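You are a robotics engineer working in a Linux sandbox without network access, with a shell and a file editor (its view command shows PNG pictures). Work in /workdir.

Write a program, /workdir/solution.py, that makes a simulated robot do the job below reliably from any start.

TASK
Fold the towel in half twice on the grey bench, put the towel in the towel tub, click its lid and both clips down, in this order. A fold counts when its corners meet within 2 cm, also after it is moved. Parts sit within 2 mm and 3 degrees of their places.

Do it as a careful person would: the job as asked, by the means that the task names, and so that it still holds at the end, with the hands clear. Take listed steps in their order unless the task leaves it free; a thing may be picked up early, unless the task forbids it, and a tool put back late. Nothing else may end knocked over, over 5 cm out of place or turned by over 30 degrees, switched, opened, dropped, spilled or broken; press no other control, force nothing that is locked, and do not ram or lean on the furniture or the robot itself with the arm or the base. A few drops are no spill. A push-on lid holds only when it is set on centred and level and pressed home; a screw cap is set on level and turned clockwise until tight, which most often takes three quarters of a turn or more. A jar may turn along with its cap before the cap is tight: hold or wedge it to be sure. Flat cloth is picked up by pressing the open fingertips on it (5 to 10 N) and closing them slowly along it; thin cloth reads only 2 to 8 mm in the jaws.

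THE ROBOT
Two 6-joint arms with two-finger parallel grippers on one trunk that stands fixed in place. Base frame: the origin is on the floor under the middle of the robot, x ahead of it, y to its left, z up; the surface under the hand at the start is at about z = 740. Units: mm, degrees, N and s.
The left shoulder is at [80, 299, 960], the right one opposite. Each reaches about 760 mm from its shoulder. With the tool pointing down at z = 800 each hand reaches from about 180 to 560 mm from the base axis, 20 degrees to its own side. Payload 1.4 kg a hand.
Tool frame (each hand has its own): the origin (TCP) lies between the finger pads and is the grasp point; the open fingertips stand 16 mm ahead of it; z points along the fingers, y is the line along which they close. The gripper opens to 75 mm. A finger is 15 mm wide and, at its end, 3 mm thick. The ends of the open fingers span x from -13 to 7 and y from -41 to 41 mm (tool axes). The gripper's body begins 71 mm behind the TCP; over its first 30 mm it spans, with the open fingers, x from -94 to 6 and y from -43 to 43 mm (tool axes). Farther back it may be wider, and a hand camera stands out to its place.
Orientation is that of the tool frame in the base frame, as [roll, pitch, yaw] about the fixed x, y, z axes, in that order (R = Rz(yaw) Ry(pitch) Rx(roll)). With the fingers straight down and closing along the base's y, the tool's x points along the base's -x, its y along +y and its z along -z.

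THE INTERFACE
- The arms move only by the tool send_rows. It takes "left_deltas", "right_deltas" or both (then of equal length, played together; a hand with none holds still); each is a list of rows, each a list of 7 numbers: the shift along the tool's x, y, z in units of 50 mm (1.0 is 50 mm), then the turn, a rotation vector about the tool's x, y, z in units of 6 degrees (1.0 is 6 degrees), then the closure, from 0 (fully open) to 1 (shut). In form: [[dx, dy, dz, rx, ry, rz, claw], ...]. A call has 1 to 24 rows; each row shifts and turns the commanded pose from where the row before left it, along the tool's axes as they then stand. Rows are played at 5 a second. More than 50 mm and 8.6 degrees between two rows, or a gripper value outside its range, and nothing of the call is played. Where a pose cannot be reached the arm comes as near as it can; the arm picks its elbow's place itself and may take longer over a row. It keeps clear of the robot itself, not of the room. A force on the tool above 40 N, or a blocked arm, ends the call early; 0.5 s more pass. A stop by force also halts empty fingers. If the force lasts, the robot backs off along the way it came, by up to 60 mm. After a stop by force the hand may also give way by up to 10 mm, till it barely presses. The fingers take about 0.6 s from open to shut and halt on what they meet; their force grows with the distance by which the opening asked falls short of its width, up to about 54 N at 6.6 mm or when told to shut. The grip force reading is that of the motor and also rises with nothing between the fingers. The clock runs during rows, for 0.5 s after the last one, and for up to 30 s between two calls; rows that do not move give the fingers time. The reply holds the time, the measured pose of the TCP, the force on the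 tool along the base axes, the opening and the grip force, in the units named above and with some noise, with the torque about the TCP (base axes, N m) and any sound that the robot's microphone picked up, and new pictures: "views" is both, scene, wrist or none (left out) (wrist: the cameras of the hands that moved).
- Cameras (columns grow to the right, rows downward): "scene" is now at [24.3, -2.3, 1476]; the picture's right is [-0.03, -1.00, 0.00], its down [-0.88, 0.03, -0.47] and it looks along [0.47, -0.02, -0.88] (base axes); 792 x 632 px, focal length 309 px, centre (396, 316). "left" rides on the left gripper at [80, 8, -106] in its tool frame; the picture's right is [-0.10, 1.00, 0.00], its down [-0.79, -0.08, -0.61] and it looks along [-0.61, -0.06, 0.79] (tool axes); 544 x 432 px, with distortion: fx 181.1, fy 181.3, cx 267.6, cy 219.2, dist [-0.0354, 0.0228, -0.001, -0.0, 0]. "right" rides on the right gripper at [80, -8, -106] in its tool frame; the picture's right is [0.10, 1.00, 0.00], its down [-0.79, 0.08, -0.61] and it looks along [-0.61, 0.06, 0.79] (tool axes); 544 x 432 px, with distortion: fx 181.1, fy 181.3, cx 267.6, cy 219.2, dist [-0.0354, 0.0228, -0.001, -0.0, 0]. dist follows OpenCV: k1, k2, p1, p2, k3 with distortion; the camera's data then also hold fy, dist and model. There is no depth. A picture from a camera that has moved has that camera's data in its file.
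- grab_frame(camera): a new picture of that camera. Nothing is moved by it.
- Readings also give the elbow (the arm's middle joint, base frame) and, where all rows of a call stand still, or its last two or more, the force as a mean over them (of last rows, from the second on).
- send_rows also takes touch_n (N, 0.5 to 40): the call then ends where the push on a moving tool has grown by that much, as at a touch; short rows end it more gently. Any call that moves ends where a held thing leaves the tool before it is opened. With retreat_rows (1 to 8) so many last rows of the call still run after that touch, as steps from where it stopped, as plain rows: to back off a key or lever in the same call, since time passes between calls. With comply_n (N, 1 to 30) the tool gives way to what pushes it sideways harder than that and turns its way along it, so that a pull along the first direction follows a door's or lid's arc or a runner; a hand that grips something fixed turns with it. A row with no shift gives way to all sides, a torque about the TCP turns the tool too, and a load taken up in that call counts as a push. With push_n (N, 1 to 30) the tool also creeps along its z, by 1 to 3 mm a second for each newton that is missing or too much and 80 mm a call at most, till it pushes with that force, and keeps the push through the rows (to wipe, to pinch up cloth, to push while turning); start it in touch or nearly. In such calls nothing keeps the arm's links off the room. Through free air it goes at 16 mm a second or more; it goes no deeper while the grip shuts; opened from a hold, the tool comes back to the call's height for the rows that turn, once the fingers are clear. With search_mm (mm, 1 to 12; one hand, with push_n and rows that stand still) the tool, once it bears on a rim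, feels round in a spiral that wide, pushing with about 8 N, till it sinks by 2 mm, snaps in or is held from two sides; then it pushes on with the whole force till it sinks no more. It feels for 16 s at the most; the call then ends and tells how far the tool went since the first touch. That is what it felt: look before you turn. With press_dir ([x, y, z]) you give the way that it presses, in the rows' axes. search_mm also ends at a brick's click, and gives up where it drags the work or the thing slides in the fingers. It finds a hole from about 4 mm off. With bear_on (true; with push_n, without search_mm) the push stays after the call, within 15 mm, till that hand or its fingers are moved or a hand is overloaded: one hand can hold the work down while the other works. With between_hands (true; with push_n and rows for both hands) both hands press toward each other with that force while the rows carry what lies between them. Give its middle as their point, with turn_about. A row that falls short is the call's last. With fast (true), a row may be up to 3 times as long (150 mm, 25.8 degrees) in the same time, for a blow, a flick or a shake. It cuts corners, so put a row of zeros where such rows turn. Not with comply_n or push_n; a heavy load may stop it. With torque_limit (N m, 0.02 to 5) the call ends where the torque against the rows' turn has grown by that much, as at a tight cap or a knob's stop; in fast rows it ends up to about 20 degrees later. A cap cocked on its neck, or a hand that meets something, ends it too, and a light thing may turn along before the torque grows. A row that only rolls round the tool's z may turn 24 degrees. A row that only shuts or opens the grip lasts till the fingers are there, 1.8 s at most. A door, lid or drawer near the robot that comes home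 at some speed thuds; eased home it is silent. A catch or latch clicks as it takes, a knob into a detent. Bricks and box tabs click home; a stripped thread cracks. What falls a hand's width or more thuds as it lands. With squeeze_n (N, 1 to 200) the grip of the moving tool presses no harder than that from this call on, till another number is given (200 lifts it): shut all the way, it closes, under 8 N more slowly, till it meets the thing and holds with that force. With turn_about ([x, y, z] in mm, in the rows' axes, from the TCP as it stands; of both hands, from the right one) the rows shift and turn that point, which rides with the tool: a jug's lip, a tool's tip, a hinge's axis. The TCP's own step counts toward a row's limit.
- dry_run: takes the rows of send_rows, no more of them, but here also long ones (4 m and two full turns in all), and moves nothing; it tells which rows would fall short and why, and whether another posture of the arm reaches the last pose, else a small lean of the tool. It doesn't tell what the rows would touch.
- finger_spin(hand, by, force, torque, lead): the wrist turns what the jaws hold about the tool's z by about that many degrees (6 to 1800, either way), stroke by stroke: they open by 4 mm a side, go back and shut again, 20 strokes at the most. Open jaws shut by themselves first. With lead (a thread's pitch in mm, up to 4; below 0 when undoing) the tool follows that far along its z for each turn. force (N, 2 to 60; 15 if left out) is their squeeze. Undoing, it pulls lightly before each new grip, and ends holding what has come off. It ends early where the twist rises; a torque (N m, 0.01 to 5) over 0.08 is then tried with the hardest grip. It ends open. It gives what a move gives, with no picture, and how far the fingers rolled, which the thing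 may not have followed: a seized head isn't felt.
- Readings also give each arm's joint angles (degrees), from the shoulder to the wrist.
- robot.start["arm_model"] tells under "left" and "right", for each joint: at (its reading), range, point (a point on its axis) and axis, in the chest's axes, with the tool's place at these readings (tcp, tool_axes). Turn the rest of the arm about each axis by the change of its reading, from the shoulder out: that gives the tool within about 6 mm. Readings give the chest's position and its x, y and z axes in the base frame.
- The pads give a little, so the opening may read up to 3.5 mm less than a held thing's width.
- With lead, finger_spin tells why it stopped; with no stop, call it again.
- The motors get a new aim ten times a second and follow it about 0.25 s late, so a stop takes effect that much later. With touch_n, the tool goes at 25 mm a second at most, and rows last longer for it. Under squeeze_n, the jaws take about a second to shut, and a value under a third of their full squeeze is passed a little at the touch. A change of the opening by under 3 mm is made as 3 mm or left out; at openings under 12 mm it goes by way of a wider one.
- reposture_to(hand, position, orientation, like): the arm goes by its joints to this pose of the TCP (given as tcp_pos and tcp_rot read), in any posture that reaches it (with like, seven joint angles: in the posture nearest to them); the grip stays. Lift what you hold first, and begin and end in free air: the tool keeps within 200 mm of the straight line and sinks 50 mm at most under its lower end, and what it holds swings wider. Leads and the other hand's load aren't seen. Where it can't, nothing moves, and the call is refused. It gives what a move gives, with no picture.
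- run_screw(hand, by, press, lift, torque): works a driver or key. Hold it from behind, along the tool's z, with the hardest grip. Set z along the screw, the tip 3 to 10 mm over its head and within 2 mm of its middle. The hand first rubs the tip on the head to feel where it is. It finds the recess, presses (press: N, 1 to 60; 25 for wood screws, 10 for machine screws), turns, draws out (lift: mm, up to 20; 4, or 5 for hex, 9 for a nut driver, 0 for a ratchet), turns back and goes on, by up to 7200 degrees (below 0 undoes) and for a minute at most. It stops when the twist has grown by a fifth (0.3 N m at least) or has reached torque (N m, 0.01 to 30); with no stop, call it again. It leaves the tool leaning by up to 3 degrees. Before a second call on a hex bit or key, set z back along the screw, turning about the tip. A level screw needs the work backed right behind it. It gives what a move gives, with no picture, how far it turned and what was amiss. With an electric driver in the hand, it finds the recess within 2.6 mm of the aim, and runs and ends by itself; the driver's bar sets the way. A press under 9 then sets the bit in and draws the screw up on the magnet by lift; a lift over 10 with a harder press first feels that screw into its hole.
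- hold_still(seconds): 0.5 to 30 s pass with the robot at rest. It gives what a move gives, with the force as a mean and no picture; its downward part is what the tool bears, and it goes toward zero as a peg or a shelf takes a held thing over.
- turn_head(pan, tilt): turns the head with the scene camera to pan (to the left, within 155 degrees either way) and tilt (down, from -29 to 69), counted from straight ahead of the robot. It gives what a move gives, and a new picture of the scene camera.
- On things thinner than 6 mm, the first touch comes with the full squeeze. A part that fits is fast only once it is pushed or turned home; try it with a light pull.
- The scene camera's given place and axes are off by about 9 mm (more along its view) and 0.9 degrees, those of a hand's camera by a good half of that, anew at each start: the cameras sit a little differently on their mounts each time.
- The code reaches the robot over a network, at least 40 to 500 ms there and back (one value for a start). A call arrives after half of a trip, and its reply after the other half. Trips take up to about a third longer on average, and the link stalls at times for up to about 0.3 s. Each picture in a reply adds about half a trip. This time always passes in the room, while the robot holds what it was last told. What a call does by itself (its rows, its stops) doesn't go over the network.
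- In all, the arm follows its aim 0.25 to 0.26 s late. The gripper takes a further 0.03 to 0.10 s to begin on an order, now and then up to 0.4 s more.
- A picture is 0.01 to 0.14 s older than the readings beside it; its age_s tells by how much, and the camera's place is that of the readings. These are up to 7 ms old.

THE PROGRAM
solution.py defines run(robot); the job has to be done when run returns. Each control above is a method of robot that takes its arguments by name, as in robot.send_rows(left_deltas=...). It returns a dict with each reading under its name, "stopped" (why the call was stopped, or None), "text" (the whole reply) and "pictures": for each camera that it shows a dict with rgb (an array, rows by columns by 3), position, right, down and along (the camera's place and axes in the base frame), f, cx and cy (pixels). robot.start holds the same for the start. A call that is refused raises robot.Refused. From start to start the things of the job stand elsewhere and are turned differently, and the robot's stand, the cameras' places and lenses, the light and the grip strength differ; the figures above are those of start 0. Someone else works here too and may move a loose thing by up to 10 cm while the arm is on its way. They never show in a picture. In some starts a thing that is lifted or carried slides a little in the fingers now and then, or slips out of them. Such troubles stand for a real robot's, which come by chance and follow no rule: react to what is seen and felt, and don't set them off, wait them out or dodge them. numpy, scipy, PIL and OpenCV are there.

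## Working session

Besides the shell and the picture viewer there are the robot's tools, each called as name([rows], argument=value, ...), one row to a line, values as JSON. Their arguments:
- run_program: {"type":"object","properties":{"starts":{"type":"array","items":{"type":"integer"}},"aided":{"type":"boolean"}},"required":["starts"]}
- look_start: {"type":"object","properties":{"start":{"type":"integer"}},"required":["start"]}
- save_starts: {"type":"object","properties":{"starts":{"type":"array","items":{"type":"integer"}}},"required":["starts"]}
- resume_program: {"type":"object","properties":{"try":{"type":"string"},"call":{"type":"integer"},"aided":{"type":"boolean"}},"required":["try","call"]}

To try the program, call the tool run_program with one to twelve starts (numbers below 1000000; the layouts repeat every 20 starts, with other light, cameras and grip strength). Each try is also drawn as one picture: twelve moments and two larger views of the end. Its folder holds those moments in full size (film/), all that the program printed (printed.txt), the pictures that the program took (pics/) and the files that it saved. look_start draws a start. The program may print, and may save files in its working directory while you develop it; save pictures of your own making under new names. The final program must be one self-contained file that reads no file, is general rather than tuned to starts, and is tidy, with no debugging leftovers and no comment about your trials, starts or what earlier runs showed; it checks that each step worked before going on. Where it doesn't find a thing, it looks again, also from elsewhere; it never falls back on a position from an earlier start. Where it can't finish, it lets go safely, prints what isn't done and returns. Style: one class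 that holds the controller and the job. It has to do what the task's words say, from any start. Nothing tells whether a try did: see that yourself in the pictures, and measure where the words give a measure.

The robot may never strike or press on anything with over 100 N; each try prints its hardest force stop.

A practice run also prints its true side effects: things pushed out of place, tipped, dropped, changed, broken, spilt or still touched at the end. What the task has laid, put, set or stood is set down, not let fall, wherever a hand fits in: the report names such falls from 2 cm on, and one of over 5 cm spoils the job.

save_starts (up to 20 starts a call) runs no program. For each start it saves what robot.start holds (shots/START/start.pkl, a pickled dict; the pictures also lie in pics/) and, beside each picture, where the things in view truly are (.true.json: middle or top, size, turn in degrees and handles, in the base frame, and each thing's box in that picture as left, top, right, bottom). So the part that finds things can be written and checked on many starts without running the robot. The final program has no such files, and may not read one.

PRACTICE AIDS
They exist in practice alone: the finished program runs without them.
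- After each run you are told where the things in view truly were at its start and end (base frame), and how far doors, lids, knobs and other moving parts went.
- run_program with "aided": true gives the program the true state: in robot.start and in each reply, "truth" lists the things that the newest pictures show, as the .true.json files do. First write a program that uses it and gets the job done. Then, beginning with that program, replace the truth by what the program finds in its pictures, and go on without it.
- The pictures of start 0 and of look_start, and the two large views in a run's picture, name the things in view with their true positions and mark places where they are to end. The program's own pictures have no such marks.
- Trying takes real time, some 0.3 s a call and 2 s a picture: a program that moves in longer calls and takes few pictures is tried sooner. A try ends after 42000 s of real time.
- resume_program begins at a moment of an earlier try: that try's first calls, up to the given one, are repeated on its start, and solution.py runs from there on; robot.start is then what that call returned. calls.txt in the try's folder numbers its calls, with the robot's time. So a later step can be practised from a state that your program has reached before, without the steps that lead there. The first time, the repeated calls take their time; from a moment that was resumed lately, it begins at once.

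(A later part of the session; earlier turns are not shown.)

```bash
cd /workdir/dev && sed -n 1,420p job.py
```

```text
    # ---- Finding things ----

    def find_lid(self, view, height=0.0):
        outlines = self.outlines(view, "blue", height + 10)
        if not outlines or not 0.6 < area(outlines[0]) / (LID_SIZE[0] * LID_SIZE[1]) < 1.4:
            return False
        centre, _, yaw = cv2.minAreaRect(np.float32(outlines[0][:, :2]))
        cam, yellow = self.camera(view), tint(view["image"], "yellow").clip(0, 1)
        clips = np.array([(side * x, y, 0) for side in (-1, 1) for x in range(110, 155, 4) for y in (-20, 0, 20)])
        yaw = max((yaw, yaw + 90), key=lambda a: sample(
            yellow, project(cam, clips @ turned(Z * a).T + over(centre, height + 12))).sum())
        self.suppose("lid", (*centre, height, 0, 0, yaw))
        return self.refine(view, ("lid",), (4, 2, 2))

    def find_tub(self, view):
        """Find the clear tub by its thin pale rim."""
        cell, half = 2.5, 64
        grey = cv2.GaussianBlur(view["image"].min(2), (0, 0), 0.6)
        palest = np.clip((grey / cv2.dilate(grey + 1, np.ones((11, 11))) - 0.8) / 0.12, 0, 1) * (grey > 90)
        thin = np.clip(grey - cv2.GaussianBlur(grey, (0, 0), 1.6), 0, 8) * palest
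        grid = np.stack(np.broadcast_arrays(*np.ogrid[150:1000:cell, -450:750:cell], BENCH + TUB_HEIGHT), -1)
        plan = sample(thin, project(self.camera(view), grid)).astype(np.float32)
        best, place = 1.2, None
        for yaw in np.arange(-45, 135, 2.0):
            ring = (rounded_rectangle(*TUB_RIM)[0] @ turned(Z * yaw).T)[:, 1::-1] / cell + half
            shape = cv2.polylines(np.zeros((2 * half + 1,) * 2, np.uint8), [np.int32(ring * 16)], True, 255, 1, cv2.LINE_AA, 4)
            shape = shape.astype(np.float32) / float(shape.sum())
            _, score, _, (j, i) = cv2.minMaxLoc(cv2.filter2D(plan, -1, shape - cv2.GaussianBlur(shape, (0, 0), 3)))
            if score > best:
                best, place = score, np.r_[grid[i, j, :2], yaw]
        if place is None:
            return False
        self.suppose("tub", place)
        return self.refine(view, ("tub",), (3, 2, 1.5), 0.25)

    def find_towel(self, view):
        """Keep the towel's outline in this picture, also as a landmark for the hands' cameras."""
        found = patches(view, "green")
        if not found:
            return False
        outline = ndimage.gaussian_filter1d(found[0].astype(float), 3, axis=0, mode="wrap")
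        chosen = np.linspace(1, len(outline) - 2, 90).astype(int)
        normals = unit(outline[chosen + 1] - outline[chosen - 1])[:, ::-1] * [-1, 1]
        pixels, good = colour_edges(view, outline[chosen], normals, 2, "green")
        self.tracing = view, pixels[good], normals[good]
        return good.sum() > 10

    def look_for(self, *things):
        """Find these things with the head's camera, turning the head where one is not seen."""
        ahead = np.array(self.robot.start["head pan, tilt"], float)
        for k, turn in enumerate(((0, 0), (20, -8), (-20, -8), (0, 6), (0, -16))):
            if k:
                pan, tilt = np.clip(ahead + turn, (-150, 0), (150, 68)).tolist()
                self.reply = self.robot.turn_head(pan=pan, tilt=tilt)
            view = self.view("scene")
            things = [name for name in things if not getattr(self, "find_" + name)(view)]
            if not things:
                return
        raise RuntimeError("cannot find the " + " or the ".join(things))

    def find_bench_end(self, view, near):
        """Find the bench's right end, to the right of a point on its top, as the line where the picture turns dark."""
        cam, offsets = self.camera(view), np.arange(-10, 180.0)
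        shade = np.log(cv2.GaussianBlur(view["image"].min(2), (0, 0), 0.7) + 10)
        best, bench = 0.05, None
        for yaw in np.arange(-10, 10.1, 0.25):
            grid = near + np.linspace(-140, 140, 29)[:, None, None] * toward(yaw) + offsets[:, None] * toward(yaw - 90)
            drop = -ndimage.gaussian_filter1d(sample(shade, project(cam, grid)), 1.2, axis=1, order=1)
            (offset,), (strength,) = peak(np.sort(drop, 0)[:20].mean(0, keepdims=True), offsets, 3)
            if strength > best:
                beyond = max(0, (cam["p"] - near) @ toward(yaw - 90) - offset)
                side_face = beyond * BENCH_THICKNESS / (cam["p"][2] - BENCH)
                best, bench = strength, (near + toward(yaw - 90) * (offset - side_face), yaw)
        self.bench = bench or self.bench
        return self.bench is not None

    def spot(self, x, inset, height=0.0):
        """The point so far ahead of the robot and so far in from the bench's right end."""
        end, yaw = self.bench
        return over(end + toward(yaw) * (x - end[0]) + toward(yaw + 90) * inset, height)

    def place_of(self, points):
        """The reverse of spot."""
        end, yaw = self.bench
        return (points - end) @ turned(Z * yaw) + X * end[0]

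    def lid_outline(self):
        """The places on the bench of the corners of the lid and of its open clips."""
        lid, R = self.lid_pose()
        corners = [(a * x, b * y, 0) for a in (-1, 1) for b in (-1, 1) for x, y in (CLIP_END, np.array(LID_SIZE[:2]) / 2)]
        return self.place_of(corners @ R.T + lid)

    def tub_lie(self):
        """The heading of the tub's length; and 1 where that runs across, or -1 where it runs away from the robot."""
        lengthwise = wrapped(heading(self.tub_pose()[1][:, 0]) - 45, 180) + 45
        return lengthwise, 1 if lengthwise > 45 else -1

    def see_towel(self, view, height=2.0):
        """All of the towel's outline that a picture shows; the fingertips' place where it shows none."""
        return np.concatenate(self.outlines(view, "green", height) or [[over(view["p"], height)]])

    def see_side(self, view, height=2.0):
        """The two corners of the towel on the camera's side of a hand, first the one toward the hand's y."""
        return corners_of(self.see_towel(view, height), heading(self.pose(view["name"])[1][:, 0]))[1:3]

    def towel_end(self, view, near, outward):
        """The middle and the width of the towel's end that faces the heading `outward`, near a point."""
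        outline = self.see_towel(view)
        end = near + toward(outward) * extent(outline, near, outward, 100)[1]
        low, high = extent(outline, end - toward(outward) * 45, outward + 90, 40)
        return over(end + toward(outward + 90) * (low + high) / 2, 1), high - low

    def survey(self):
        """Find everything, and learn how the cameras and the arms are off from seeing it three ways."""
        first_views = [self.view(hand, self.robot.start["pictures"][hand]) for hand in HANDS]
        self.park(*HANDS)
        self.look_for("lid", "tub", "towel")
        for view in first_views:
            self.refine(view, ("lid", "towel"), (40, 25, 15, 8, 4, 2), 0.1)
        self.homes = dict(lid=self.lid_pose(), tub=self.tub_pose())

    # ---- The towel ----

    def press(self, **points):
        """Press the open fingertips on the cloth at these points."""
        self.move(15, **{hand: [dict(force=NO_FORCE), dict(p=over(self.aim[hand]["p"], 13)), dict(p=p + Z * 12),
                                dict(p=p + Z * 5), dict(p=p), dict(force=-Z * PINCH_FORCE)] for hand, p in points.items()})

    def pinch(self, *hands):
        """Close the pressing fingertips in small steps, and from rest at the last, so that the cloth is not jerked."""
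        widest = self.aim[hands[0]]["opening"]
        steps = np.linspace(widest, 0, int(widest / 3.3), endpoint=False)[1:]
        self.move(**{hand: [dict(p=self.aim[hand]["p"] + Z * 0.6 * (1 - k % 2), opening=opening)
                            for k, opening in enumerate([*steps, steps[-1], steps[-1], 0])] for hand in hands})

    def pinch_place(self, hand):
        """Where on the towel's midline this hand pinches, and the midline's heading from there."""
        middle = self.sides[hand].mean(0)
        inward = heading(np.mean(list(self.sides.values()), (0, 1)) - middle)
        return over(middle + toward(inward) * PINCH_INSET, 1), inward

    def hover(self, **rolls):
        """Bring these hands over their sides of the towel, so rolled. Gives their views."""
        goals = {}
        for hand, roll in rolls.items():
            p, inward = self.pinch_place(hand)
            goals[hand] = dict(self.waypoint(hand, p + Z * 50, inward, 0, roll), opening=PINCH_OPENING)
        self.travel(**goals)
        return {hand: self.view(hand) for hand in rolls}

    def approach_towel(self):
        """Bring the hands over the open towel, set their cameras by its outline, and find the bench's end."""
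        for _ in range(3):
            corners = corners_of(self.see_towel(self.tracing[0]), 0)
            self.sides = {"right": corners[:2], "left": corners[2:]}
            if area(corners) > 0.75 * TOWEL[0] * TOWEL[1]:
                views = self.hover(left=0, right=0)
                if all(self.refine(view, ("towel",), (25, 15, 8, 4, 2), 0.15) for view in views.values()):
                    self.sides = {hand: self.see_side(view) for hand, view in views.items()}
                    if self.find_bench_end(views["right"], over(self.sides["right"].mean(0), 0)):
                        return
            self.park(*HANDS)
            self.look_for("towel")
        raise RuntimeError("the towel does not lie open near the bench's end")

    def slack(self, hand):
        """How much of the towel's side lies in wrinkles."""
        return TOWEL[0] - np.linalg.norm(np.subtract(*self.sides[hand]))

    def smooth(self, hand):
        """Draw the wrinkles out of one side of the towel by dragging its near or its far hem outward."""
        middle, inward = self.pinch_place(hand)
        yaw, middle = inward + 90 * SIDE[hand], middle + toward(inward) * 70
        ahead = middle[0] < 430 and self.reaches(hand, middle + toward(yaw) * 160 + Z * 70, facing(yaw, 40))
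        outward, stroke = toward(yaw) * (1 if ahead else -1), min(self.slack(hand) + 18, 50)
        p = middle + outward * ((TOWEL[0] - self.slack(hand)) / 2 - 25)
        self.travel(**{hand: dict(p=p + Z * 70, R=self.attitude(hand, [p + outward * stroke + Z * 30, p + Z * 70], yaw),
                                  opening=FULL_OPENING)})
        self.move(12, **{hand: [dict(p=p + Z * 10), dict(p=p), dict(force=-Z * 3), dict(force=outward * 2.5 - Z * 3),
                                dict(p=p + outward * stroke), dict(force=NO_FORCE), dict(p=p + outward * stroke + Z * 30)]})
        self.sides[hand] += outward * 20

    def halves(self, hand):
        """How far the towel's side reaches from the pressing fingertips, along and against the hand's y."""
        tip = self.pose(hand)[0]
        corners = self.sides[hand] = self.see_side(self.view(hand), tip[2] - BENCH - 1)
        return np.abs((corners - tip) @ unit(corners[0] - corners[1]))

    def press_midline(self, *hands):
        """Press the fingertips on the towel's midline, and set them down anew where they are seen to be off it."""
        points = {hand: self.pinch_place(hand)[0] for hand in hands}
        for _ in range(3):
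            if points:
                self.press(**points)
                misses = {hand: np.clip(np.subtract(*self.halves(hand)) / 2, -20, 20) for hand in points}
                points = {hand: over(points[hand] + self.aim[hand]["R"][:, 1] * miss, 1)
                          for hand, miss in misses.items() if abs(miss) > 2.5}

    def pinch_midline(self):
        """Pinch up the towel half way along its left and its right side.

        A hand that leaves one half short has dragged it with the lower fingertip: it tries again, rolled the other way."""
        rolls = dict.fromkeys(HANDS, 0.0)
        for _ in range(8):
            for allowed in (5, 11):
                hand = max(rolls, key=self.slack)
                if self.slack(hand) > allowed:
                    self.smooth(hand)
                    self.sides.update({hand: self.see_side(view) for hand, view in self.hover(**rolls).items()})
            self.press_midline(*rolls)
            self.pinch(*rolls)
            halves = {hand: self.halves(hand) for hand in rolls}
            rolls = {hand: roll / 2 - 1.5 * np.sign(np.subtract(*halves[hand])) for hand, roll in rolls.items()
                     if self.opening(hand) < EMPTY or halves[hand].min() < (TOWEL[0] - PINCH_OPENING) / 2 - 6}
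            if not rolls:
                return
            self.release(*rolls, opening=55, lift=50)
            self.sides.update({hand: self.see_side(view) for hand, view in self.hover(**rolls).items()})
        raise RuntimeError("cannot pinch up the middle of the towel")

    def first_fold(self):
        """Lift the towel by its midline, so that its halves hang together, and lay it down as a strip."""
        self.approach_towel()
        self.pinch_midline()
        tips = {hand: self.place_of(self.pose(hand)[0]) for hand in HANDS}
        insets = {"right": PINCH_INSET + np.clip(self.lid_outline()[:, 1].min() - TOWEL[1] - 7, -15, 3)}
        insets["left"] = insets["right"] + np.linalg.norm(tips["left"] - tips["right"])
        start = max(295, self.homes["lid"][0][0] - LID_SIZE[1] / 2)

        def at(hand, x, height, inset=None):
            p = self.spot(x, insets[hand] if inset is None else inset, height)
            return self.waypoint(hand, p, self.bench[1] - 90 * SIDE[hand])

        self.move(20, hold=1, **{hand: [dict(force=NO_FORCE), at(hand, x, 90, inset), at(hand, x - 25, 150, inset),
                                        at(hand, start, 155)] for hand, (x, inset, _) in tips.items()})
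        self.move(14, **{hand: [at(hand, start + x, height) for x, height in ((15, 133), (65, 108), (163, 10), (173, 8))]
                         for hand in HANDS})
        self.move(15, hold=1, **{hand: [dict(opening=30), {}, at(hand, start + 203, 14), at(hand, start + 203, 60)]
                                 for hand in HANDS})
        for hand in HANDS:
            near = self.spot(start + 110, insets[hand])
            self.strip[hand], width = self.towel_end(self.view(hand), near, self.bench[1] + 90 * SIDE[hand])
            if not abs(width - TOWEL[0] / 2) < 25:
                raise RuntimeError("the halves of the towel do not lie on each other")

    def pinch_hem(self, yaw, depth):
        """Pinch the strip so far in from its left end. Gives where, and how far that end stands out from there."""
        ahead, left, opening = toward(yaw), toward(yaw + 90), depth + 9
        p = self.strip["left"] - left * (depth - opening / 2)
        self.travel(right=dict(self.waypoint("right", p + Z * 50, yaw), opening=opening))
        outline = self.see_towel(self.view("right"))
        p = p + left * (extent(outline, p, yaw + 90, 60)[1] - depth + opening / 2)
        p = p + ahead * (extent(outline, p - left * 10, yaw, 30)[0] + TOWEL[0] / 4)
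        if np.isnan(p).any():
            raise RuntimeError("cannot see the left end of the folded towel")
        self.press(right=p)
        self.pinch("right")
        p = over(self.pose("right")[0], 0)
        return p, np.clip((corners_of(self.see_towel(self.view("right")), yaw)[3] - p) @ left, 26, depth)

    def second_fold(self):
        """Take both layers at the strip's left end, lay them on its right end, and brush their hem flat."""
        yaw = heading(self.strip["left"] - self.strip["right"]) - 90
        ahead, left = toward(yaw), toward(yaw + 90)

        def arc(start, end, *angles):
            height = 0.4 * np.linalg.norm(end - start)
            return [self.waypoint("right", (start + end + (start - end) * toward(angle)[0]) / 2
                                  + Z * (11 + height * toward(angle)[1]), yaw, 0, FOLD_ROLL * angle / 180) for angle in angles]

        self.travel(left=dict(p=np.array([300, 330, 920.0]), R=facing(0, 15), opening=FULL_OPENING))
        for deeper in (0, 5, 0, 10, 15):
            p, flap = self.pinch_hem(yaw, HEM_DEPTH + deeper)
            goal = p - left * (TOWEL[1] - 2 * flap - 20)
            if self.opening("right") > BOTH_LAYERS + 0.5:
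                self.move(18, hold=1, right=[dict(force=NO_FORCE), *arc(p, goal, 15, 40, 65, 90, 115)])
                if self.opening("right") > BOTH_LAYERS:
                    break
                self.move(18, right=arc(p, goal, 90, 65, 40, 15, 0))
            self.move(12, right=[dict(force=NO_FORCE), dict(p=p + Z * 10, opening=36), {}, dict(p=p + left * 20 + Z * 25)])
        else:
            raise RuntimeError("cannot take up both layers of the towel")
        corner = corners_of(self.see_towel(self.view("right"), 0), yaw)[0]
        goal = over(corner + ahead * (TOWEL[0] / 4 - 4) + left * (flap + 12 - LAYER_CREEP * self.tub_lie()[1]), 0)
        past = goal - left * (flap + 28)
        self.move(12, right=arc(p, goal, 140, 160, 180))
        self.move(12, right=[dict(opening=36), {}, {}, dict(p=past + Z * 16), dict(p=past + Z * 70)])
        self.packet = self.place_of(goal + left * (TOWEL[1] / 4 - flap))[:2, None] + np.outer(TOWEL, (-0.25, 0.25))
        self.see_packet()

    def see_packet(self):
        """Measure from where to where the folded towel reaches, ahead and in from the bench's end."""
        x, inset = self.packet.mean(1)
        self.travel(right={**self.waypoint("right", self.spot(x + 20, inset, 110), self.bench[1]), "opening": FULL_OPENING})
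        outline = self.place_of(self.see_towel(self.view("right"), 6))[:, :2]
        self.packet = np.c_[outline.min(0), outline.max(0)]
        if not (np.abs(np.ptp(self.packet, axis=1) - np.array(TOWEL) / 2) < 28).all():
            raise RuntimeError("the corners of the towel do not meet")

    def slide_packet(self):
        """Slide the folded towel under the fingertips until its hems stand out over the bench's end."""
        for _ in range(3):
            x, hems = self.packet[0].mean(), self.packet[1, 0]
            if abs(hems + OVERHANG) < 4:
                return
            start, end = self.spot(x - 5, hems + 70, 6), self.spot(x - 5, 70 - OVERHANG, 6)
            R = self.attitude("right", [start, end], self.bench[1])
            self.move(20, right=[dict(p=start + Z * 50, R=R), dict(p=start + Z * 15)])
            self.move(8, right=[dict(p=start), dict(force=-Z * SLIDE_FORCE), dict(force=(unit(end - start) / 2 - Z) * SLIDE_FORCE),
                                dict(p=end), {}, dict(force=NO_FORCE), dict(p=end + Z * 24)])
            self.see_packet()

    def take_packet(self):
        """Grip all four layers by their faces where they overhang the bench, and let the towel hang."""
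        x, yaw = self.packet[0, 0] + PACKET_GRIP, self.bench[1]
        inset, height = -4.0, 2.0
        for _ in range(4):
            p = self.spot(x, inset, height)
            outside = self.spot(x, inset - 32, height)
            R = self.attitude("right", [p, outside], yaw, 15, 55)
            self.move(35, 8, right=[dict(p=outside + Z * 60, R=R, opening=FULL_OPENING), dict(p=outside)])
            self.move(10, right=[dict(p=p - Z * 2), {}] + [dict(p=p - Z * opening / 30, opening=opening) for opening in (60, 48, 36, 24)])
            self.move(hold=4, squeeze=PACKET_SQUEEZE, right=dict(opening=0))
            if 3 < self.opening("right") < 15:
                break
            inset, height = (inset - 7, height) if self.opening("right") > 15 else (inset + 3, height - 3)
            self.move(10, right=[dict(opening=FULL_OPENING), {}, dict(p=outside)])
        else:
            raise RuntimeError("cannot grip all layers of the folded towel")
        self.drape = self.packet[1, 1] - self.place_of(self.pose("right")[0])[1]
        self.drape_tilt = np.degrees(np.arcsin(R[:, 2] @ toward(yaw)))
        if not self.move(18, right=[self.waypoint("right", self.spot(x, inset, height), yaw, self.drape_tilt, roll)
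                                    for inset, height, roll in ((0, 25, 50), (22, 80, 25), (90, 155, 0), (120, self.drape + 30, 0),
                                                                (90, self.drape + 85, 0))]):
            raise RuntimeError("the towel slipped from the fingers")

    def lay_packet(self):
        """Set the hanging towel's fold down at one end of the tub and draw the rest down toward the other."""
        rim, (lengthwise, side) = self.tub_pose()[0], self.tub_lie()
        yaw = lengthwise - 90 * side

        def at(along, height, roll=0):
            p = over(rim + toward(lengthwise) * along + toward(yaw) * (PACKET_GRIP - 70), height)
            choices = [facing(yaw, self.drape_tilt, side * angle) for angle in np.arange(roll, 50, 5)]
            return dict(p=p, R=next((R for R in choices if self.reaches("right", p, R)), choices[-1]))

        drape, end = self.drape, 105 - self.drape
        self.move(22, 6, hold=2, right=at(55, drape + 85))
        if not self.move(14, right=[at(65, drape + 42), at(102, drape + 22), at(100, drape + 10), at(42, drape - 28),
                                    at(end + 6, 24, LAY_ROLL), at(end, 13, LAY_ROLL)]):
            raise RuntimeError("the towel slipped from the fingers")
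        self.move(12, right=[dict(opening=16), dict(opening=30), {}, at(end - 8, 30, LAY_ROLL), at(end - 14, 60, LAY_ROLL),
                             at(end - 14, 100, LAY_ROLL)])

    # ---- The tub ----

    def take_tub(self):
        """Grip the tub's left wall."""

        def at_wall(height, inward=0):
            rim, R = self.tub_pose()
            yaw = wrapped(heading(R[:, 0]), 90)
            half = np.abs(toward(yaw + 90) @ R[:, :2]) @ TUB_RIM[:2] / 2
            p = rim + toward(yaw + 90) * half - toward(yaw) * 30 - Z * 24
            return dict(p=p + Z * height - toward(yaw + 90) * inward, R=self.attitude("left", [p, p + Z * 100], yaw, 15))

        for _ in range(4):
            self.travel(left=dict(at_wall(100, 60), opening=45))
            if self.refine(self.view("left"), ("tub",), (14, 8, 4, 2), 0.25):
                self.move(20, hold=1, left=[at_wall(50), at_wall(10), at_wall(0), {}, dict(opening=0)])
                if EMPTY < self.opening("left") < 10:
                    return
            self.release("left")
            self.park("left")
            self.look_for("tub", "lid")
        raise RuntimeError("cannot grip the tub")

    def fetch_tub(self):
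        """Slide the held tub round the lid to where both hands reach it."""
        (rim, R), (tip, hand_R), taken = self.tub_pose(), self.pose("left"), self.lid_outline()
        turn = turned(Z * wrapped(self.bench[1] - heading(R[:, 0]), 90))
        half = np.abs(turned(Z * -self.bench[1]) @ turn @ R)[:2, :2] @ (CLIP_PIVOT[0], TUB_RIM[1] / 2 + 2)
        x, inset, _ = self.place_of(rim)
        lane = max(x - 8, min(x + 8, taken[:, 0].max() + half[0] + 8))
        goal = (max(380, self.homes["lid"][0][0] + 10),
                max(half[1] + 10, min(taken[:, 1].min() - half[1] - 20, self.place_of(Y * -30)[1])))
        self.move(18, 4, hold=1, left=[dict(p=self.spot(*place, TUB_HEIGHT) + turn @ (tip - rim), R=turn @ hand_R)
                                       for place in ((lane, inset - 50), (lane, goal[1]), goal)])
        new_tip, new_R = self.pose("left")
        turn = turned(Z * turn_of(new_R @ hand_R.T)[2])
        self.suppose("tub", (*(new_tip + turn @ (rim - tip))[:2], heading(turn @ R[:, 0])), (8, 8, 4))
        self.release("left", opening=30, lift=100)
        seen = self.refine(self.view("left"), ("tub",), (18, 10, 4, 2), 0.3)
        self.park("left")
        if not (seen and self.refine(self.view("scene"), ("tub",), (3, 2, 1.5))):
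            self.look_for("tub")

    def pack(self):
        """Put the folded towel in the tub."""
        self.slide_packet()
        self.park("left")
        self.look_for("tub", "lid")
        self.take_tub()
        self.take_packet()
        self.fetch_tub()
        self.lay_packet()
        self.park("right")
        view = self.view("scene")
        self.suppose("tub", self.state[self.slots["tub"]], (6, 6, 3))
        if not self.refine(view, ("tub",), (4, 2, 1.5), 0.35):
            self.look_for("tub")
        rim, R = self.tub_pose()
        if not (np.abs((self.see_towel(view, 12) - rim) @ R)[:, :2] < np.array(TUB_RIM[:2]) / 2 + 8).all():
            raise RuntimeError("the towel does not lie inside the tub")

    # ---- The lid ----

    def lid_turn(self, R):
        """The turn, mostly none or a quarter to the left, that brings the lid in line with these axes."""
```

```bash
cd /workdir/dev && sed -n 420,580p job.py; cat v1.py; cat mk.sh; cat sm.py; cat c.py; cat pm.py; cat ed.py
```

```text
        """The turn, mostly none or a quarter to the left, that brings the lid in line with these axes."""
        return wrapped(heading(R[:, 0]) - heading(self.lid_pose()[1][:, 0]) - 45, 180) + 45

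    def take_handle(self, yaw, goal, goal_R):
        """Grip the lid's handle with the hand's heading nearest to yaw, tilted so that it can bring it to the goal."""
        there = self.attitude("left", [over(goal, SEAT + HANDLE_GRIP + 30)], yaw + self.lid_turn(goal_R), 20)
        tilt = np.degrees(np.arccos(-there[2, 2]))
        for height in (110, 0):
            lid, lid_R = self.lid_pose()
            quarters = round((yaw - heading(lid_R[:, 0])) / 90)
            p, R = lid + lid_R[:, 2] * HANDLE_GRIP, lid_R @ facing(90 * quarters, tilt)
            if height:
                self.travel(left=dict(p=p + Z * height, R=R, opening=FULL_OPENING if quarters % 2 else 45))
                if not self.refine(self.view("left"), ("lid",), (14, 8, 4, 2)):
                    return False
        self.move(20, left=[dict(p=p + Z * 35, R=R), dict(p=p + Z * 10), dict(p=p), {}, {}, dict(opening=0)])
        tip, R = self.pose("left")
        self.grip = R.T @ (lid - tip), R.T @ lid_R
        if self.opening("left") > 10 and self.see_held_lid("left"):
            return np.linalg.norm(self.grip[0]) < HANDLE_GRIP + 8
        return False

    def see_held_lid(self, *cameras):
        """Measure how the lid sits in the hand."""
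        tip, hand_R = self.pose("left")
        p, R = tip + hand_R @ self.grip[0], hand_R @ self.grip[1]
        yaw = heading(R[:, 0])
        self.suppose("lid", (*(p - Z * BENCH), *turn_of(R @ turned(-Z * yaw))[:2], yaw), (4, 4, 3, 2, 2, 2))
        shares = [self.refine(self.view(name), ("lid",), (4, 2, 2) if name == "scene" else (24, 14, 8, 4, 2), 0.15)
                  for name in cameras]
        p, R = self.lid_pose()
        self.grip, self.held = (hand_R.T @ (p - tip), hand_R.T @ R), (p, R, self.aim["left"])
        return any(shares)

    def carry_lid(self, p, R):
        """The waypoint that brings the held lid from where it was last seen to this pose."""
        lid, lid_R, aim = self.held
        return dict(p=p + R @ lid_R.T @ (aim["p"] - lid), R=R @ lid_R.T @ aim["R"])

    def set_lid(self):
        """Carry the held lid over the tub, centre it by sight, and press it on. True where it snapped home."""
        rim, R = self.tub_pose()
        seat, (lid, lid_R) = over(rim, SEAT), self.lid_pose()
        R = turned(Z * (heading(lid_R[:, 0]) + self.lid_turn(R)))
        if not self.move(20, 6, hold=2, left=[self.carry_lid(over(lid, SEAT + 35), turned(Z * heading(lid_R[:, 0]))),
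                                              self.carry_lid(seat + Z * 35, R), self.carry_lid(seat + Z * 25, R)]):
            return False
        for height in (17, 15):
            if not (self.see_held_lid("left", "scene") and self.move(8, hold=1, left=self.carry_lid(seat + Z * height, R))):
                return False
        self.heard = ""
        self.move(4, left=[self.carry_lid(seat, R), dict(force=-Z * 2)])
        for radius in (6, 12):
            if "snap" not in self.heard:
                self.move(left=[self.carry_lid(seat + toward(angle) * radius, R) for angle in range(0, 400, 40)]
                          + [self.carry_lid(seat, R)])
        for force in (12, 25):
            self.move(left=dict(force=-Z * force))
            if "snap" in self.heard:
                break
        self.move(left=dict(force=-Z))
        return self.see_held_lid("left", "scene") and "snap" in self.heard

    def put_lid_on(self):
        for _ in range(6):
            rest = self.lid_pose()
            if self.take_handle(-90, *self.tub_pose()):
                if self.set_lid():
                    return
                if self.opening("left") > 10:
                    lid, R = self.lid_pose()
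                    self.move(20, 6, left=[self.carry_lid(over(lid, SEAT + 35), R),
                                           self.carry_lid(over(rest[0], SEAT + 35), rest[1]), self.carry_lid(*rest)])
            self.release("left")
            self.park("left")
            self.look_for("lid", "tub")
        raise RuntimeError("the lid does not snap onto the tub")

    def slide_tub(self, yaw, *places):
        """Slide the closed tub by its handle through these places, turning it to yaw on the way to the first."""
        R = turned(Z * yaw)
        self.move(14, 5, hold=1, left=[self.carry_lid(over(place, SEAT), R) for place in places])
        self.see_held_lid("left")
        self.release("left", lift=110)
        return self.see_closed_lid()

    def see_closed_lid(self):
        x, y, *_, yaw = self.state[self.slots["lid"]]
        self.suppose("lid", (x, y, SEAT, 0, 0, yaw), (8, 8, 0.1, 0.05, 0.05, 4))
        return self.refine(self.view("left"), ("lid",), (20, 10, 4, 2))

    def close_clip(self, side, force):
        """Sweep a clip down with one fingertip, bear on the lid with the other, and squeeze. True where it clicked."""
        lid, R = self.lid_pose()
        yaw, opening, roll = wrapped(heading(R[:, 0]) + 90, 180), 58.0, -30.0 * side
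        outward = toward(yaw + 90 * side)
        pivot = lid + outward * CLIP_PIVOT[0] + Z * CLIP_PIVOT[1] - facing(yaw, 0, roll)[:, 1] * side * opening / 2
        points = [pivot + outward * out + Z * up for out, up in ((22, 55), (22, 15), (22, -4), (18, -15), (11, -23))]
        R = self.attitude("left", points, yaw, 10, roll)
        self.heard = ""
        self.move(30, 8, left=[dict(p=points[0] + Z * 20, R=R, opening=opening), dict(p=points[0])])
        self.move(6, left=[dict(p=p) for p in points[1:]] + [dict(force=-Z * force)])
        for squeeze in (8, 14, 20, 26):
            if "click" not in self.heard:
                self.move(left=[dict(opening=opening - squeeze, p=points[-1] + Z * 0.5 * (k % 2)) for k in range(3)])
        self.move(30, 8, hold=1, left=[dict(opening=opening + 10), {}, dict(force=NO_FORCE), dict(p=points[0]),
                                       self.waypoint("left", lid + Z * 130, yaw, 20)])
        self.see_closed_lid()
        return "click" in self.heard

    def close_clips(self):
        """Bring the tub to where the left hand reaches both clips, with a clip to either side, and close them."""
        (lid, R), (x, y, _) = self.lid_pose(), self.homes["lid"][0]
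        yaw = heading(R[:, 0])
        self.slide_tub(yaw + wrapped(self.bench[1] + 135 - yaw, 180) - 45, (max(410, x + 40), min(y - 50, 200)))
        for side in (-1, 1):
            if not any(self.close_clip(side, force) for force in (16, 20, 24)):
                raise RuntimeError("a clip does not click down")

    def return_tub(self):
        """Slide the closed tub back to where it stood, a finger's width short of the wall."""
        (home, R), lid = self.homes["tub"], self.lid_pose()[0]
        home, turn = home - toward(self.bench[1]) * 10, self.lid_turn(R)
        if self.take_handle(-turn, home, R):
            self.slide_tub(heading(self.lid_pose()[1][:, 0]) + turn, (home[0] - 70, lid[1]), (home[0] - 20, home[1]), home)
        else:
            self.release("left")

    # ---- The job ----

    def give_up(self):
        """Set down whatever is held, let go, and take the hands away."""
        for hand in HANDS:
            try:
                if self.aim[hand]["opening"] == 0 and self.opening(hand) > EMPTY:
                    tip = self.pose(hand)[0]
                    self.move(15, **{hand: dict(p=over(tip, min(tip[2] - BENCH, 30)), force=NO_FORCE)})
                self.release(hand)
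                self.park(hand)
            except (RuntimeError, self.robot.Refused) as trouble:
                print(f"The {hand} hand could not be taken away: {trouble}")

    def run(self):
        steps = [("find the things", self.survey), ("fold the towel once", self.first_fold),
                 ("fold it again", self.second_fold), ("put it in the tub", self.pack),
                 ("click the lid on", self.put_lid_on), ("click both clips down", self.close_clips),
                 ("slide the tub back", self.return_tub)]
        for k, (_, step) in enumerate(steps):
            try:
                step()
            except (RuntimeError, self.robot.Refused) as trouble:
                print(f"Stopped: {trouble}. Not done: {', '.join(name for name, _ in steps[k:])}.")
                self.give_up()
                return
        self.park(*HANDS)
        print("The towel lies folded in the tub, and the lid and both clips are down.")


def run(robot):
    TowelPacker(robot).run()
def variant(b):
    Exp.EXTRA={'lay_packet':['right']}
cd /workdir/dev
if [ -z "$1" ]; then cat core.py job.py > ../solution.py; else cat core.py job.py dbg.py arm0.py ids.py $@ > ../solution.py; fi; python3 -m py_compile ../solution.py; date
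# one compact line per run: sequence of steps with fold distances
import sys,re,glob
for d in sorted(glob.glob(f'/workdir/runs/{sys.argv[1]}_start*'),key=lambda d:int(d.split('start')[1])):
    if sys.argv[2:] and d.split('start')[1] not in sys.argv[2:]: continue
    seq=[]; dd=''; r=0
    for l in open(d+'/log.txt'):
        m=re.match(r'#(\d+) t\d+ r(\d+) (\w+)',l)
        if m:
            r=m[2]; x=re.search(r'\| d (\d+ \d+ \d+ \d+ x\d+)',l); n=m[3]
            if n in('park','release','hover'): n=seq[-1][0] if seq else n
            if not seq or seq[-1][0]!=n: seq.append([n,0,'',''])
            seq[-1][1]+=1
            if x: seq[-1][2]=x[1]
            if 'LOST' in l: seq[-1][3]+='!LOST'
        elif '>>' in l and seq: seq[-1][3]+=''.join('!'+k for k in('reach','blocked','thud','force') if k in l)
    print(d.split('start')[1],'r'+r,' '.join('%s×%d%s%s'%(n,k,'[%s]'%x if x and n in('first_fold','second_fold','see_packet','take_packet','lay_packet') else '',e) for n,k,x,e in seq[1:]))
import sys; sys.path.insert(0,'/workdir/dev')
from off import *
import re
d=sys.argv[1]
S=load(f'/workdir/runs/{d}/solution.py'); R=Run(S,d)
for l in open(f'/workdir/runs/{d}/log.txt'):
    m=re.match(r'#(\d+) t\d+ r\d+ (\w+) (.*?)\|',l)
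    if m and m[2] in sys.argv[2:]:
        i=int(m[1]); print(i,m[2],m[3], ' '.join(str(np.round(c-[0,0,740]).astype(int)) for c in R.corners(i)))
    if 'find_bench' in l or 'see_packet (' in l: print(l.strip())
# montage by call index: pm.py cols crop(l,t,r,b|-) scale run:idx[,idx..] ...   idx may be "name+k": k-th picture after ...
import sys,pickle,numpy as np
from PIL import Image,ImageDraw
cols=int(sys.argv[1]); crop=None if sys.argv[2]=='-' else tuple(map(int,sys.argv[2].split(','))); sc=float(sys.argv[3]); ims=[]
for a in sys.argv[4:]:
    r,ix=a.split(':'); b,s=r.split('/'); L=pickle.load(open(f'/workdir/runs/{b}_start{s}/log.pkl','rb'))[0]
    for i in map(int,ix.split(',')):
        while not L[i][2].get('pictures'): i+=1
        n,p=list(L[i][2]['pictures'].items())[0]; im=Image.fromarray(np.uint8(p['rgb']))
        if n=='scene': im=im.crop((210,170,560,448)).resize((544,432),Image.BICUBIC)
        if crop: im=im.crop(crop) if n!='scene' else im.resize((crop[2]-crop[0],crop[3]-crop[1]))
        im=im.resize((int(im.width*sc),int(im.height*sc)),Image.BICUBIC); ImageDraw.Draw(im).text((3,3),f'{s} #{i} {n}',fill='red'); ims.append(im)
w,h=ims[0].size; W=Image.new('RGB',(w*cols,h*((len(ims)+cols-1)//cols)))
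for i,im in enumerate(ims): W.paste(im,(i%cols*w,i//cols*h))
W.save('/workdir/pics/z.png')
class Ed:
    def __init__(s,f): s.f='/workdir/dev/'+f; s.s=open(s.f).read()
    def rep(s,a,b,n=1):
        assert a in s.s,a
        s.s=s.s.replace(a,b,n); return s
    def cut(s,a,b,new=''):
        i=s.s.index(a); j=s.s.index(b,i+1) if b else len(s.s); s.s=s.s[:i]+new+s.s[j:]; return s
    def save(s): open(s.f,'w').write(s.s)
```

```bash
cd /workdir/dev && cat dbg.py; cat smoke2.py; cat mock.py; cat off.py; ls ../runs | tail -30
```

```text
import pickle,time,builtins,traceback,sys
np.set_printoptions(precision=1,suppress=True,linewidth=200)
def log(*a):
    with open('log.txt','a') as f: builtins.print(*a,file=f)
def print(*a): log('PRINT',*a); builtins.print(*a)
def short(v):
    if isinstance(v,dict): return v.get('name') or '{'+' '.join(k+':'+short(x) for k,x in v.items())+'}'
    if isinstance(v,(tuple,list)): return '('+' '.join(map(short,v))+')'
    if isinstance(v,np.ndarray): return short(v.tolist()) if v.size<13 else 'arr'
    if isinstance(v,(float,np.floating)): return '%.2f'%v if abs(v)<1 else '%.1f'%v if abs(v)<30 else '%.0f'%v
    return str(v)
class Rec:
    def __init__(s,r): s.r=r; s.start=dict(r.start); s.start.setdefault('arm_model',ARM0); s.Refused=r.Refused; s.log=[('start',{},s.start)]; s.truth={}; s.note(s.start)
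    def note(s,r):
        for x in r.get('truth') or []: s.truth[x['name']]=x
    def __getattr__(s,n):
        def f(**k):
            r=getattr(s.r,n)(**k); s.log.append((n,k,r)); s.note(r)
            e=[l[:150].replace('; the commanded pose is now the measured one','').replace(', approached as far as the arm can','') for l in r['text'].split('\n') if not l.startswith(('left_','right_','chest','t:','head','stops so')) and 'joints allow' not in l]
            if any(e) and n!='grab_frame': log('   >>',len(s.log)-1,e)
            return r
        return f
class Exp(TowelPacker):
    EXTRA={}
    def __init__(s,robot):
        super().__init__(Rec(robot)); s.t0=time.time(); s.snaps={}; s.last={}
    def tell(s):
        T=s.robot.truth; o={}
        if 'towel' in T:
            c=np.array(T['towel']['own_corners']); d=lambda i,j:int(np.linalg.norm(c[i]-c[j]))
            o['tw']='d %d %d %d %d x%d c0%s c3%s top %d'%(d(0,1),d(3,2),d(0,3),d(1,2),max(d(0,2),d(1,3)),short(c[0]),short(c[3]),T['towel']['top_z'])
        if 'towel tub' in T: t=T['towel tub']; o['tub']='tub'+short(t['centre']+[t['yaw'],t['tilt']])
        if all(k in T for k in('towel tub','blue tub lid','left tub clip','right tub clip')):
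            l,a,c=[T[k] for k in('blue tub lid','left tub clip','right tub clip')]; m=(np.array(a['pivot'])+c['pivot'])/2; r=m-[*t['centre'][:2],799]
            o['lid']=('lid-tub'+short([*r,wrapped(l['yaw']-t['yaw'],180),l['tilt']]) if np.linalg.norm(r)<60 else 'lid'+short([*m,l['yaw'],l['tilt']]))+' clips %.0f %.0f'%(a['now'],c['now'])
        out=[v for k,v in o.items() if s.last.get(k)!=v]; s.last=o; return ' '.join(out)
    def move(s,*a,**k):
        r=super().move(*a,**k); f=sys._getframe(1); hs=[h for h in HANDS if h in k]
        while f.f_code.co_name in('travel','g'): f=f.f_back
        name=f.f_code.co_name
        for c in s.EXTRA.get(name,()): s.robot.grab_frame(camera=c)
        s.snaps[len(s.robot.log)-1]=pickle.dumps({k:v for k,v in s.__dict__.items() if k not in('robot','reply','snaps','tracing','t0','last')})
        log('#%d t%.0f r%.0f %s'%(len(s.robot.log)-1,s.reply['t'],time.time()-s.t0,name),'' if r else 'LOST',*['%s%s e%.0f o%.1f'%(h[0],short(s.pose(h)[0]-Z*740),np.linalg.norm(s.pose(h)[0]-s.aim[h]['p']),s.opening(h)) for h in hs],'|',s.tell())
        return r
def wrap(n,show):
    def g(s,*a,**k):
        r=getattr(TowelPacker,n)(s,*a,**k); log('   ',n,show(s,a,r)); return r
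    setattr(Exp,n,g)
wrap('refine',lambda s,a,r:short((a[0],a[1],r))+''.join(short(s.state[s.slots[t]]) for t in a[1] if t!='towel'))
wrap('halves',lambda s,a,r:short((a[0],r,s.opening(a[0]))))
wrap('pinch_hem',lambda s,a,r:short((r,s.opening('right'))))
wrap('see_side',lambda s,a,r:short((a[0],np.linalg.norm(r[0]-r[1]))))
wrap('towel_end',lambda s,a,r:short((a[0],r)))
wrap('find_bench_end',lambda s,a,r:short(s.bench))
wrap('see_packet',lambda s,a,r:short(s.packet)+short(np.ptp(s.packet,axis=1)))
wrap('take_packet',lambda s,a,r:short((s.drape,s.drape_tilt)))
def run(robot):
    b=Exp(robot)
    try:
        variant(b); b.run()
        if b.robot.truth: b.robot.grab_frame(camera='scene'); b.last={}; log('END',b.tell())
    except Exception as e: log(traceback.format_exc()); print('CRASH',repr(e)[:200])
    finally: b.save()
Exp.save=lambda s:pickle.dump((s.robot.log,s.snaps),open('log.pkl','wb'))
# run the built solution.py against a kinematic fake that serves recorded pictures; stops after a few calls
import sys,os,pickle,numpy as np
sys.path.insert(0,'/workdir/dev'); from off import load
os.makedirs('/tmp/sm',exist_ok=True); os.chdir('/tmp/sm'); os.system('rm -f log.txt')
L=pickle.load(open('/workdir/runs/013_start1/log.pkl','rb'))[0]
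class R:
    class Refused(Exception): pass
    start=L[0][2]; i=0
    def __getattr__(s,n):
        def f(**k):
            s.i+=1
            if s.i>12 or L[s.i][0]!=n: raise KeyboardInterrupt(f'smoke ok up to call {s.i}')
            return L[s.i][2]
        return f
S=load('/workdir/solution.py')
if len(sys.argv)>1: S.which=lambda b:int(sys.argv[1])
try: S.run(R())
except KeyboardInterrupt as e: print(e)
# kinematic robot + idealised perception: catches logic and reach errors
import sys,json,os,traceback
from off import *
from scipy.spatial.transform import Rotation as Rot
os.system('cat /workdir/dev/core.py /workdir/dev/job.py > /tmp/m.py'); S=load('/tmp/m.py'); globals().update({k:v for k,v in vars(S).items() if not k.startswith('__')})
S.STIFFNESS=S.STIFFNESS*1e3
def poly(c): return np.concatenate([np.linspace(c[i],c[(i+1)%4],60) for i in range(4)])
class Fake:
    class Refused(Exception): pass
    def __init__(s,n):
        s.start=pickle.load(open(f'/workdir/shots/{n}/start.pkl','rb')); s.r=dict(s.start); s.notes=[]
    def note(s,t):
        f=sys._getframe(1)
        while f.f_code.co_name in('send_rows','play','move','travel'): f=f.f_back
        if not s.notes or s.notes[-1][0]!=(f.f_code.co_name,t[:6]): s.notes.append(((f.f_code.co_name,t[:6]),t))
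    def send_rows(s,**k):
        r=dict(s.r); r['text']=''; r['stopped']=None; b=s.b; P={}
        for h in HANDS:
            p=np.array(r[h+'_tcp_pos']); R=Rot.from_euler('xyz',r[h+'_tcp_rot'],degrees=True).as_matrix(); q=np.array(r[h+'_joint angles'])[JOINTS]; P[h]=[]
            for row in k.get(h+'_deltas',[]):
                assert np.isfinite(row).all()
                p=p+R@row[:3]*50; R=R@turned(np.array(row[3:6])*6); r[h+'_opening']=max(b.thick[h],75*(1-row[6])); q0=q; q,e=b.inverse(h,p+16*R[:,2],R,q); n=len(k[h+'_deltas'])
                if e>1 or q[2]<17 or q[2]>165: s.note(f'reach {h} {p} {q} {e:.0f}')
                if np.abs(q-q0).max()>30: s.note(f'jump {h} {p} {q-q0}')
                t,_,pts,_=b.forward(h,q); ch=[*pts[1:5],t,p+R@[90,0,-115]]; P[h].append(np.concatenate([np.linspace(u,v,5) for u,v in zip(ch,ch[1:])]))
                if min(x[0] for x in ch[2:])<200 and p[2]<900: s.note(f'stand {h} {p}')
            if not P[h]: t,_,pts,_=b.forward(h,q); ch=[*pts[1:5],t,p+R@[90,0,-115]]; P[h]=[np.concatenate([np.linspace(u,v,5) for u,v in zip(ch,ch[1:])])]*24
            r[h+'_tcp_pos']=p.tolist(); r[h+'_tcp_rot']=Rot.from_matrix(R).as_euler('xyz',degrees=True).tolist(); r[h+'_joint angles']=np.insert(q,2,0).tolist()
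        d=min(np.linalg.norm(u[:,None]-v,axis=2).min() for u,v in zip(P['left'],P['right']))
        if d<130: s.note(f'arms {d:.0f}')
        if b.aim['left']['force'][2]<-10: r['text']='heard: snap click'
        r['t']+=n*.2+.7; s.r=r; return r
class M(TowelPacker):
    def __init__(s,n):
        f=Fake(n); super().__init__(f); f.b=s; s.thick={'left':2,'right':2}
        T={x['name']:x for x in json.load(open(f'/workdir/shots/{n}/pics/000_scene.true.json'))['things']}
        s.c=np.array(T['towel']['own_corners']); s.ye=T['grey bench']['top'][1]-650; s.wall=T['grey bench']['top'][0]+280
        s.W={k:[np.array([*T[m]['centre'][:2],740.]),turned(Z*T[m]['yaw'])] for k,m in(('lid','blue tub lid'),('tub','towel tub'))}; s.att={}; s.tub0=s.W['tub']; s.on=False
    def view(s,name,picture=None): return dict(name=name,p=np.zeros(3))
    def sync(s,k):
        p,R=s.W[k]; s.state[s.slots[k]]=(*p[:2],heading(R[:,0])) if k=='tub' else (*(p-Z*740),0,0,heading(R[:,0])); return .5
    def find_lid(s,v,*a): return s.sync('lid')
    def find_tub(s,v): return s.sync('tub')
    def find_towel(s,v): s.tracing=v,0,0; return True
    def refine(s,v,things,*a): [s.sync(k) for k in things if k!='towel']; return .5
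    def find_bench_end(s,v,near): s.bench=np.array([400,s.ye,740.]),0.; return True
    def see_towel(s,v,height=2): return poly(s.c)
    def smooth(s,h):
        a=s.sides[h].copy(); super().smooth(h); s.c[1]=s.c[0]+s.c[2]-s.c[3]; s.c=s.c+(s.sides[h]-a)[0]
    def rect(s,x0,x1,y0,y1): s.c=np.array([(x0,y0,741),(x1,y0,741),(x1,y1,741),(x0,y1,741.)])
    def play(s,aims,o):
        f=sys._getframe(2); name=f.f_code.co_name; was={h:s.aim[h]['opening'] for h in HANDS}; before=s.pose('right')[0]
        if name=='take_handle': s.thick['left']=15
        n=super().play(aims,o); tip,R=s.pose('left')
        for k,(a,A) in s.att.items(): s.W[k]=[tip+R@a,R@A]
        if s.aim['left']['opening']>0: s.att={}
        elif was['left']>0: s.att={k:(R.T@(s.W[k][0]-tip),R.T@s.W[k][1]) for k in {'take_tub':['tub'],'take_handle':['lid']+['tub']*s.on}.get(name,[])}
        if name=='set_lid' and 'snap' in s.heard: s.on=True; s.att['tub']=(R.T@(s.W['tub'][0]-tip),R.T@s.W['tub'][1]); s.robot.note('lid %s %.0f'%(s.W['lid'][0]-s.W['tub'][0],wrapped(heading(s.W['lid'][1][:,0])-heading(s.W['tub'][1][:,0]),180)))
        if was['right']==0 and s.aim['right']['opening']>0:
            x,y,_=before
            if name in('first_fold','lay_strip'): s.rect(x-137,x+11,y-40,y+318); s.thick['right']=4.5
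            if name=='second_fold': s.c[2:,1]-=176
            if name=='lay_packet': x,y,_=s.W['tub'][0]; s.rect(x-70,x+70,y-70,y+70); s.robot.note('T*%s tilt %.0f/%.0f'%(s.W['tub'][0][:2].round(),s.drape_tilt,np.degrees(np.arcsin(-s.aim['right']['R'][2,0]))))
        if name=='slide_packet' and any(a['right']['force'].any() for a in aims): s.c[:,1]+=s.pose('right')[0][1]-before[1]
        return n
for n in map(int,sys.argv[1:]) if sys.argv[1:] else range(20):
    S.print=lambda *a:a[0].startswith('The towel lies') or print(*a)
    b=M(n)
    try: b.run()
    except Exception: print(traceback.format_exc()); break
    print(n,'t%.0f'%b.reply['t'],'home',(b.W['tub'][0]-b.tub0[0])[:2].round(),'%.0f'%wrapped(heading(b.W['tub'][1][:,0])-heading(b.tub0[1][:,0]),360),[k[0]+': '+t for k,t in b.robot.notes])
import pickle,numpy as np,sys,importlib.util
np.set_printoptions(precision=1,suppress=True,linewidth=200)
def load(path):
    sp=importlib.util.spec_from_file_location('sol',path); S=importlib.util.module_from_spec(sp); sp.loader.exec_module(S); return S
class Run:
    def __init__(s,S,d):
        s.L,s.snaps=pickle.load(open(f'/workdir/runs/{d}/log.pkl','rb')); s.start=s.L[0][2]; s.Refused=Exception; s.b=S.TowelPacker(s)
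    def at(s,i):
        s.b.reply=next(r for n,_,r in s.L[i::-1] if n!='grab_frame')
    def view(s,i,name=None):
        s.at(i); P=s.L[i][2]['pictures']; name=name or list(P)[0]; return s.b.view(name,P[name])
    def truth(s,i,name):
        return next(x for _,_,r in s.L[i::-1] for x in r.get('truth') or [] if x['name']==name)
    def corners(s,i): return np.array(s.truth(i,'towel')['own_corners'])
015_start8
015_start9
016_start0
016_start1
016_start10
016_start13
016_start14
016_start15
016_start16
016_start19
016_start3
016_start6
016_start7
016_start9
017_start14
017_start16
017_start3
017_start9
018_start22
018_start23
018_start25
018_start27
018_start28
018_start29
018_start30
018_start33
018_start34
018_start35
018_start36
018_start39
```

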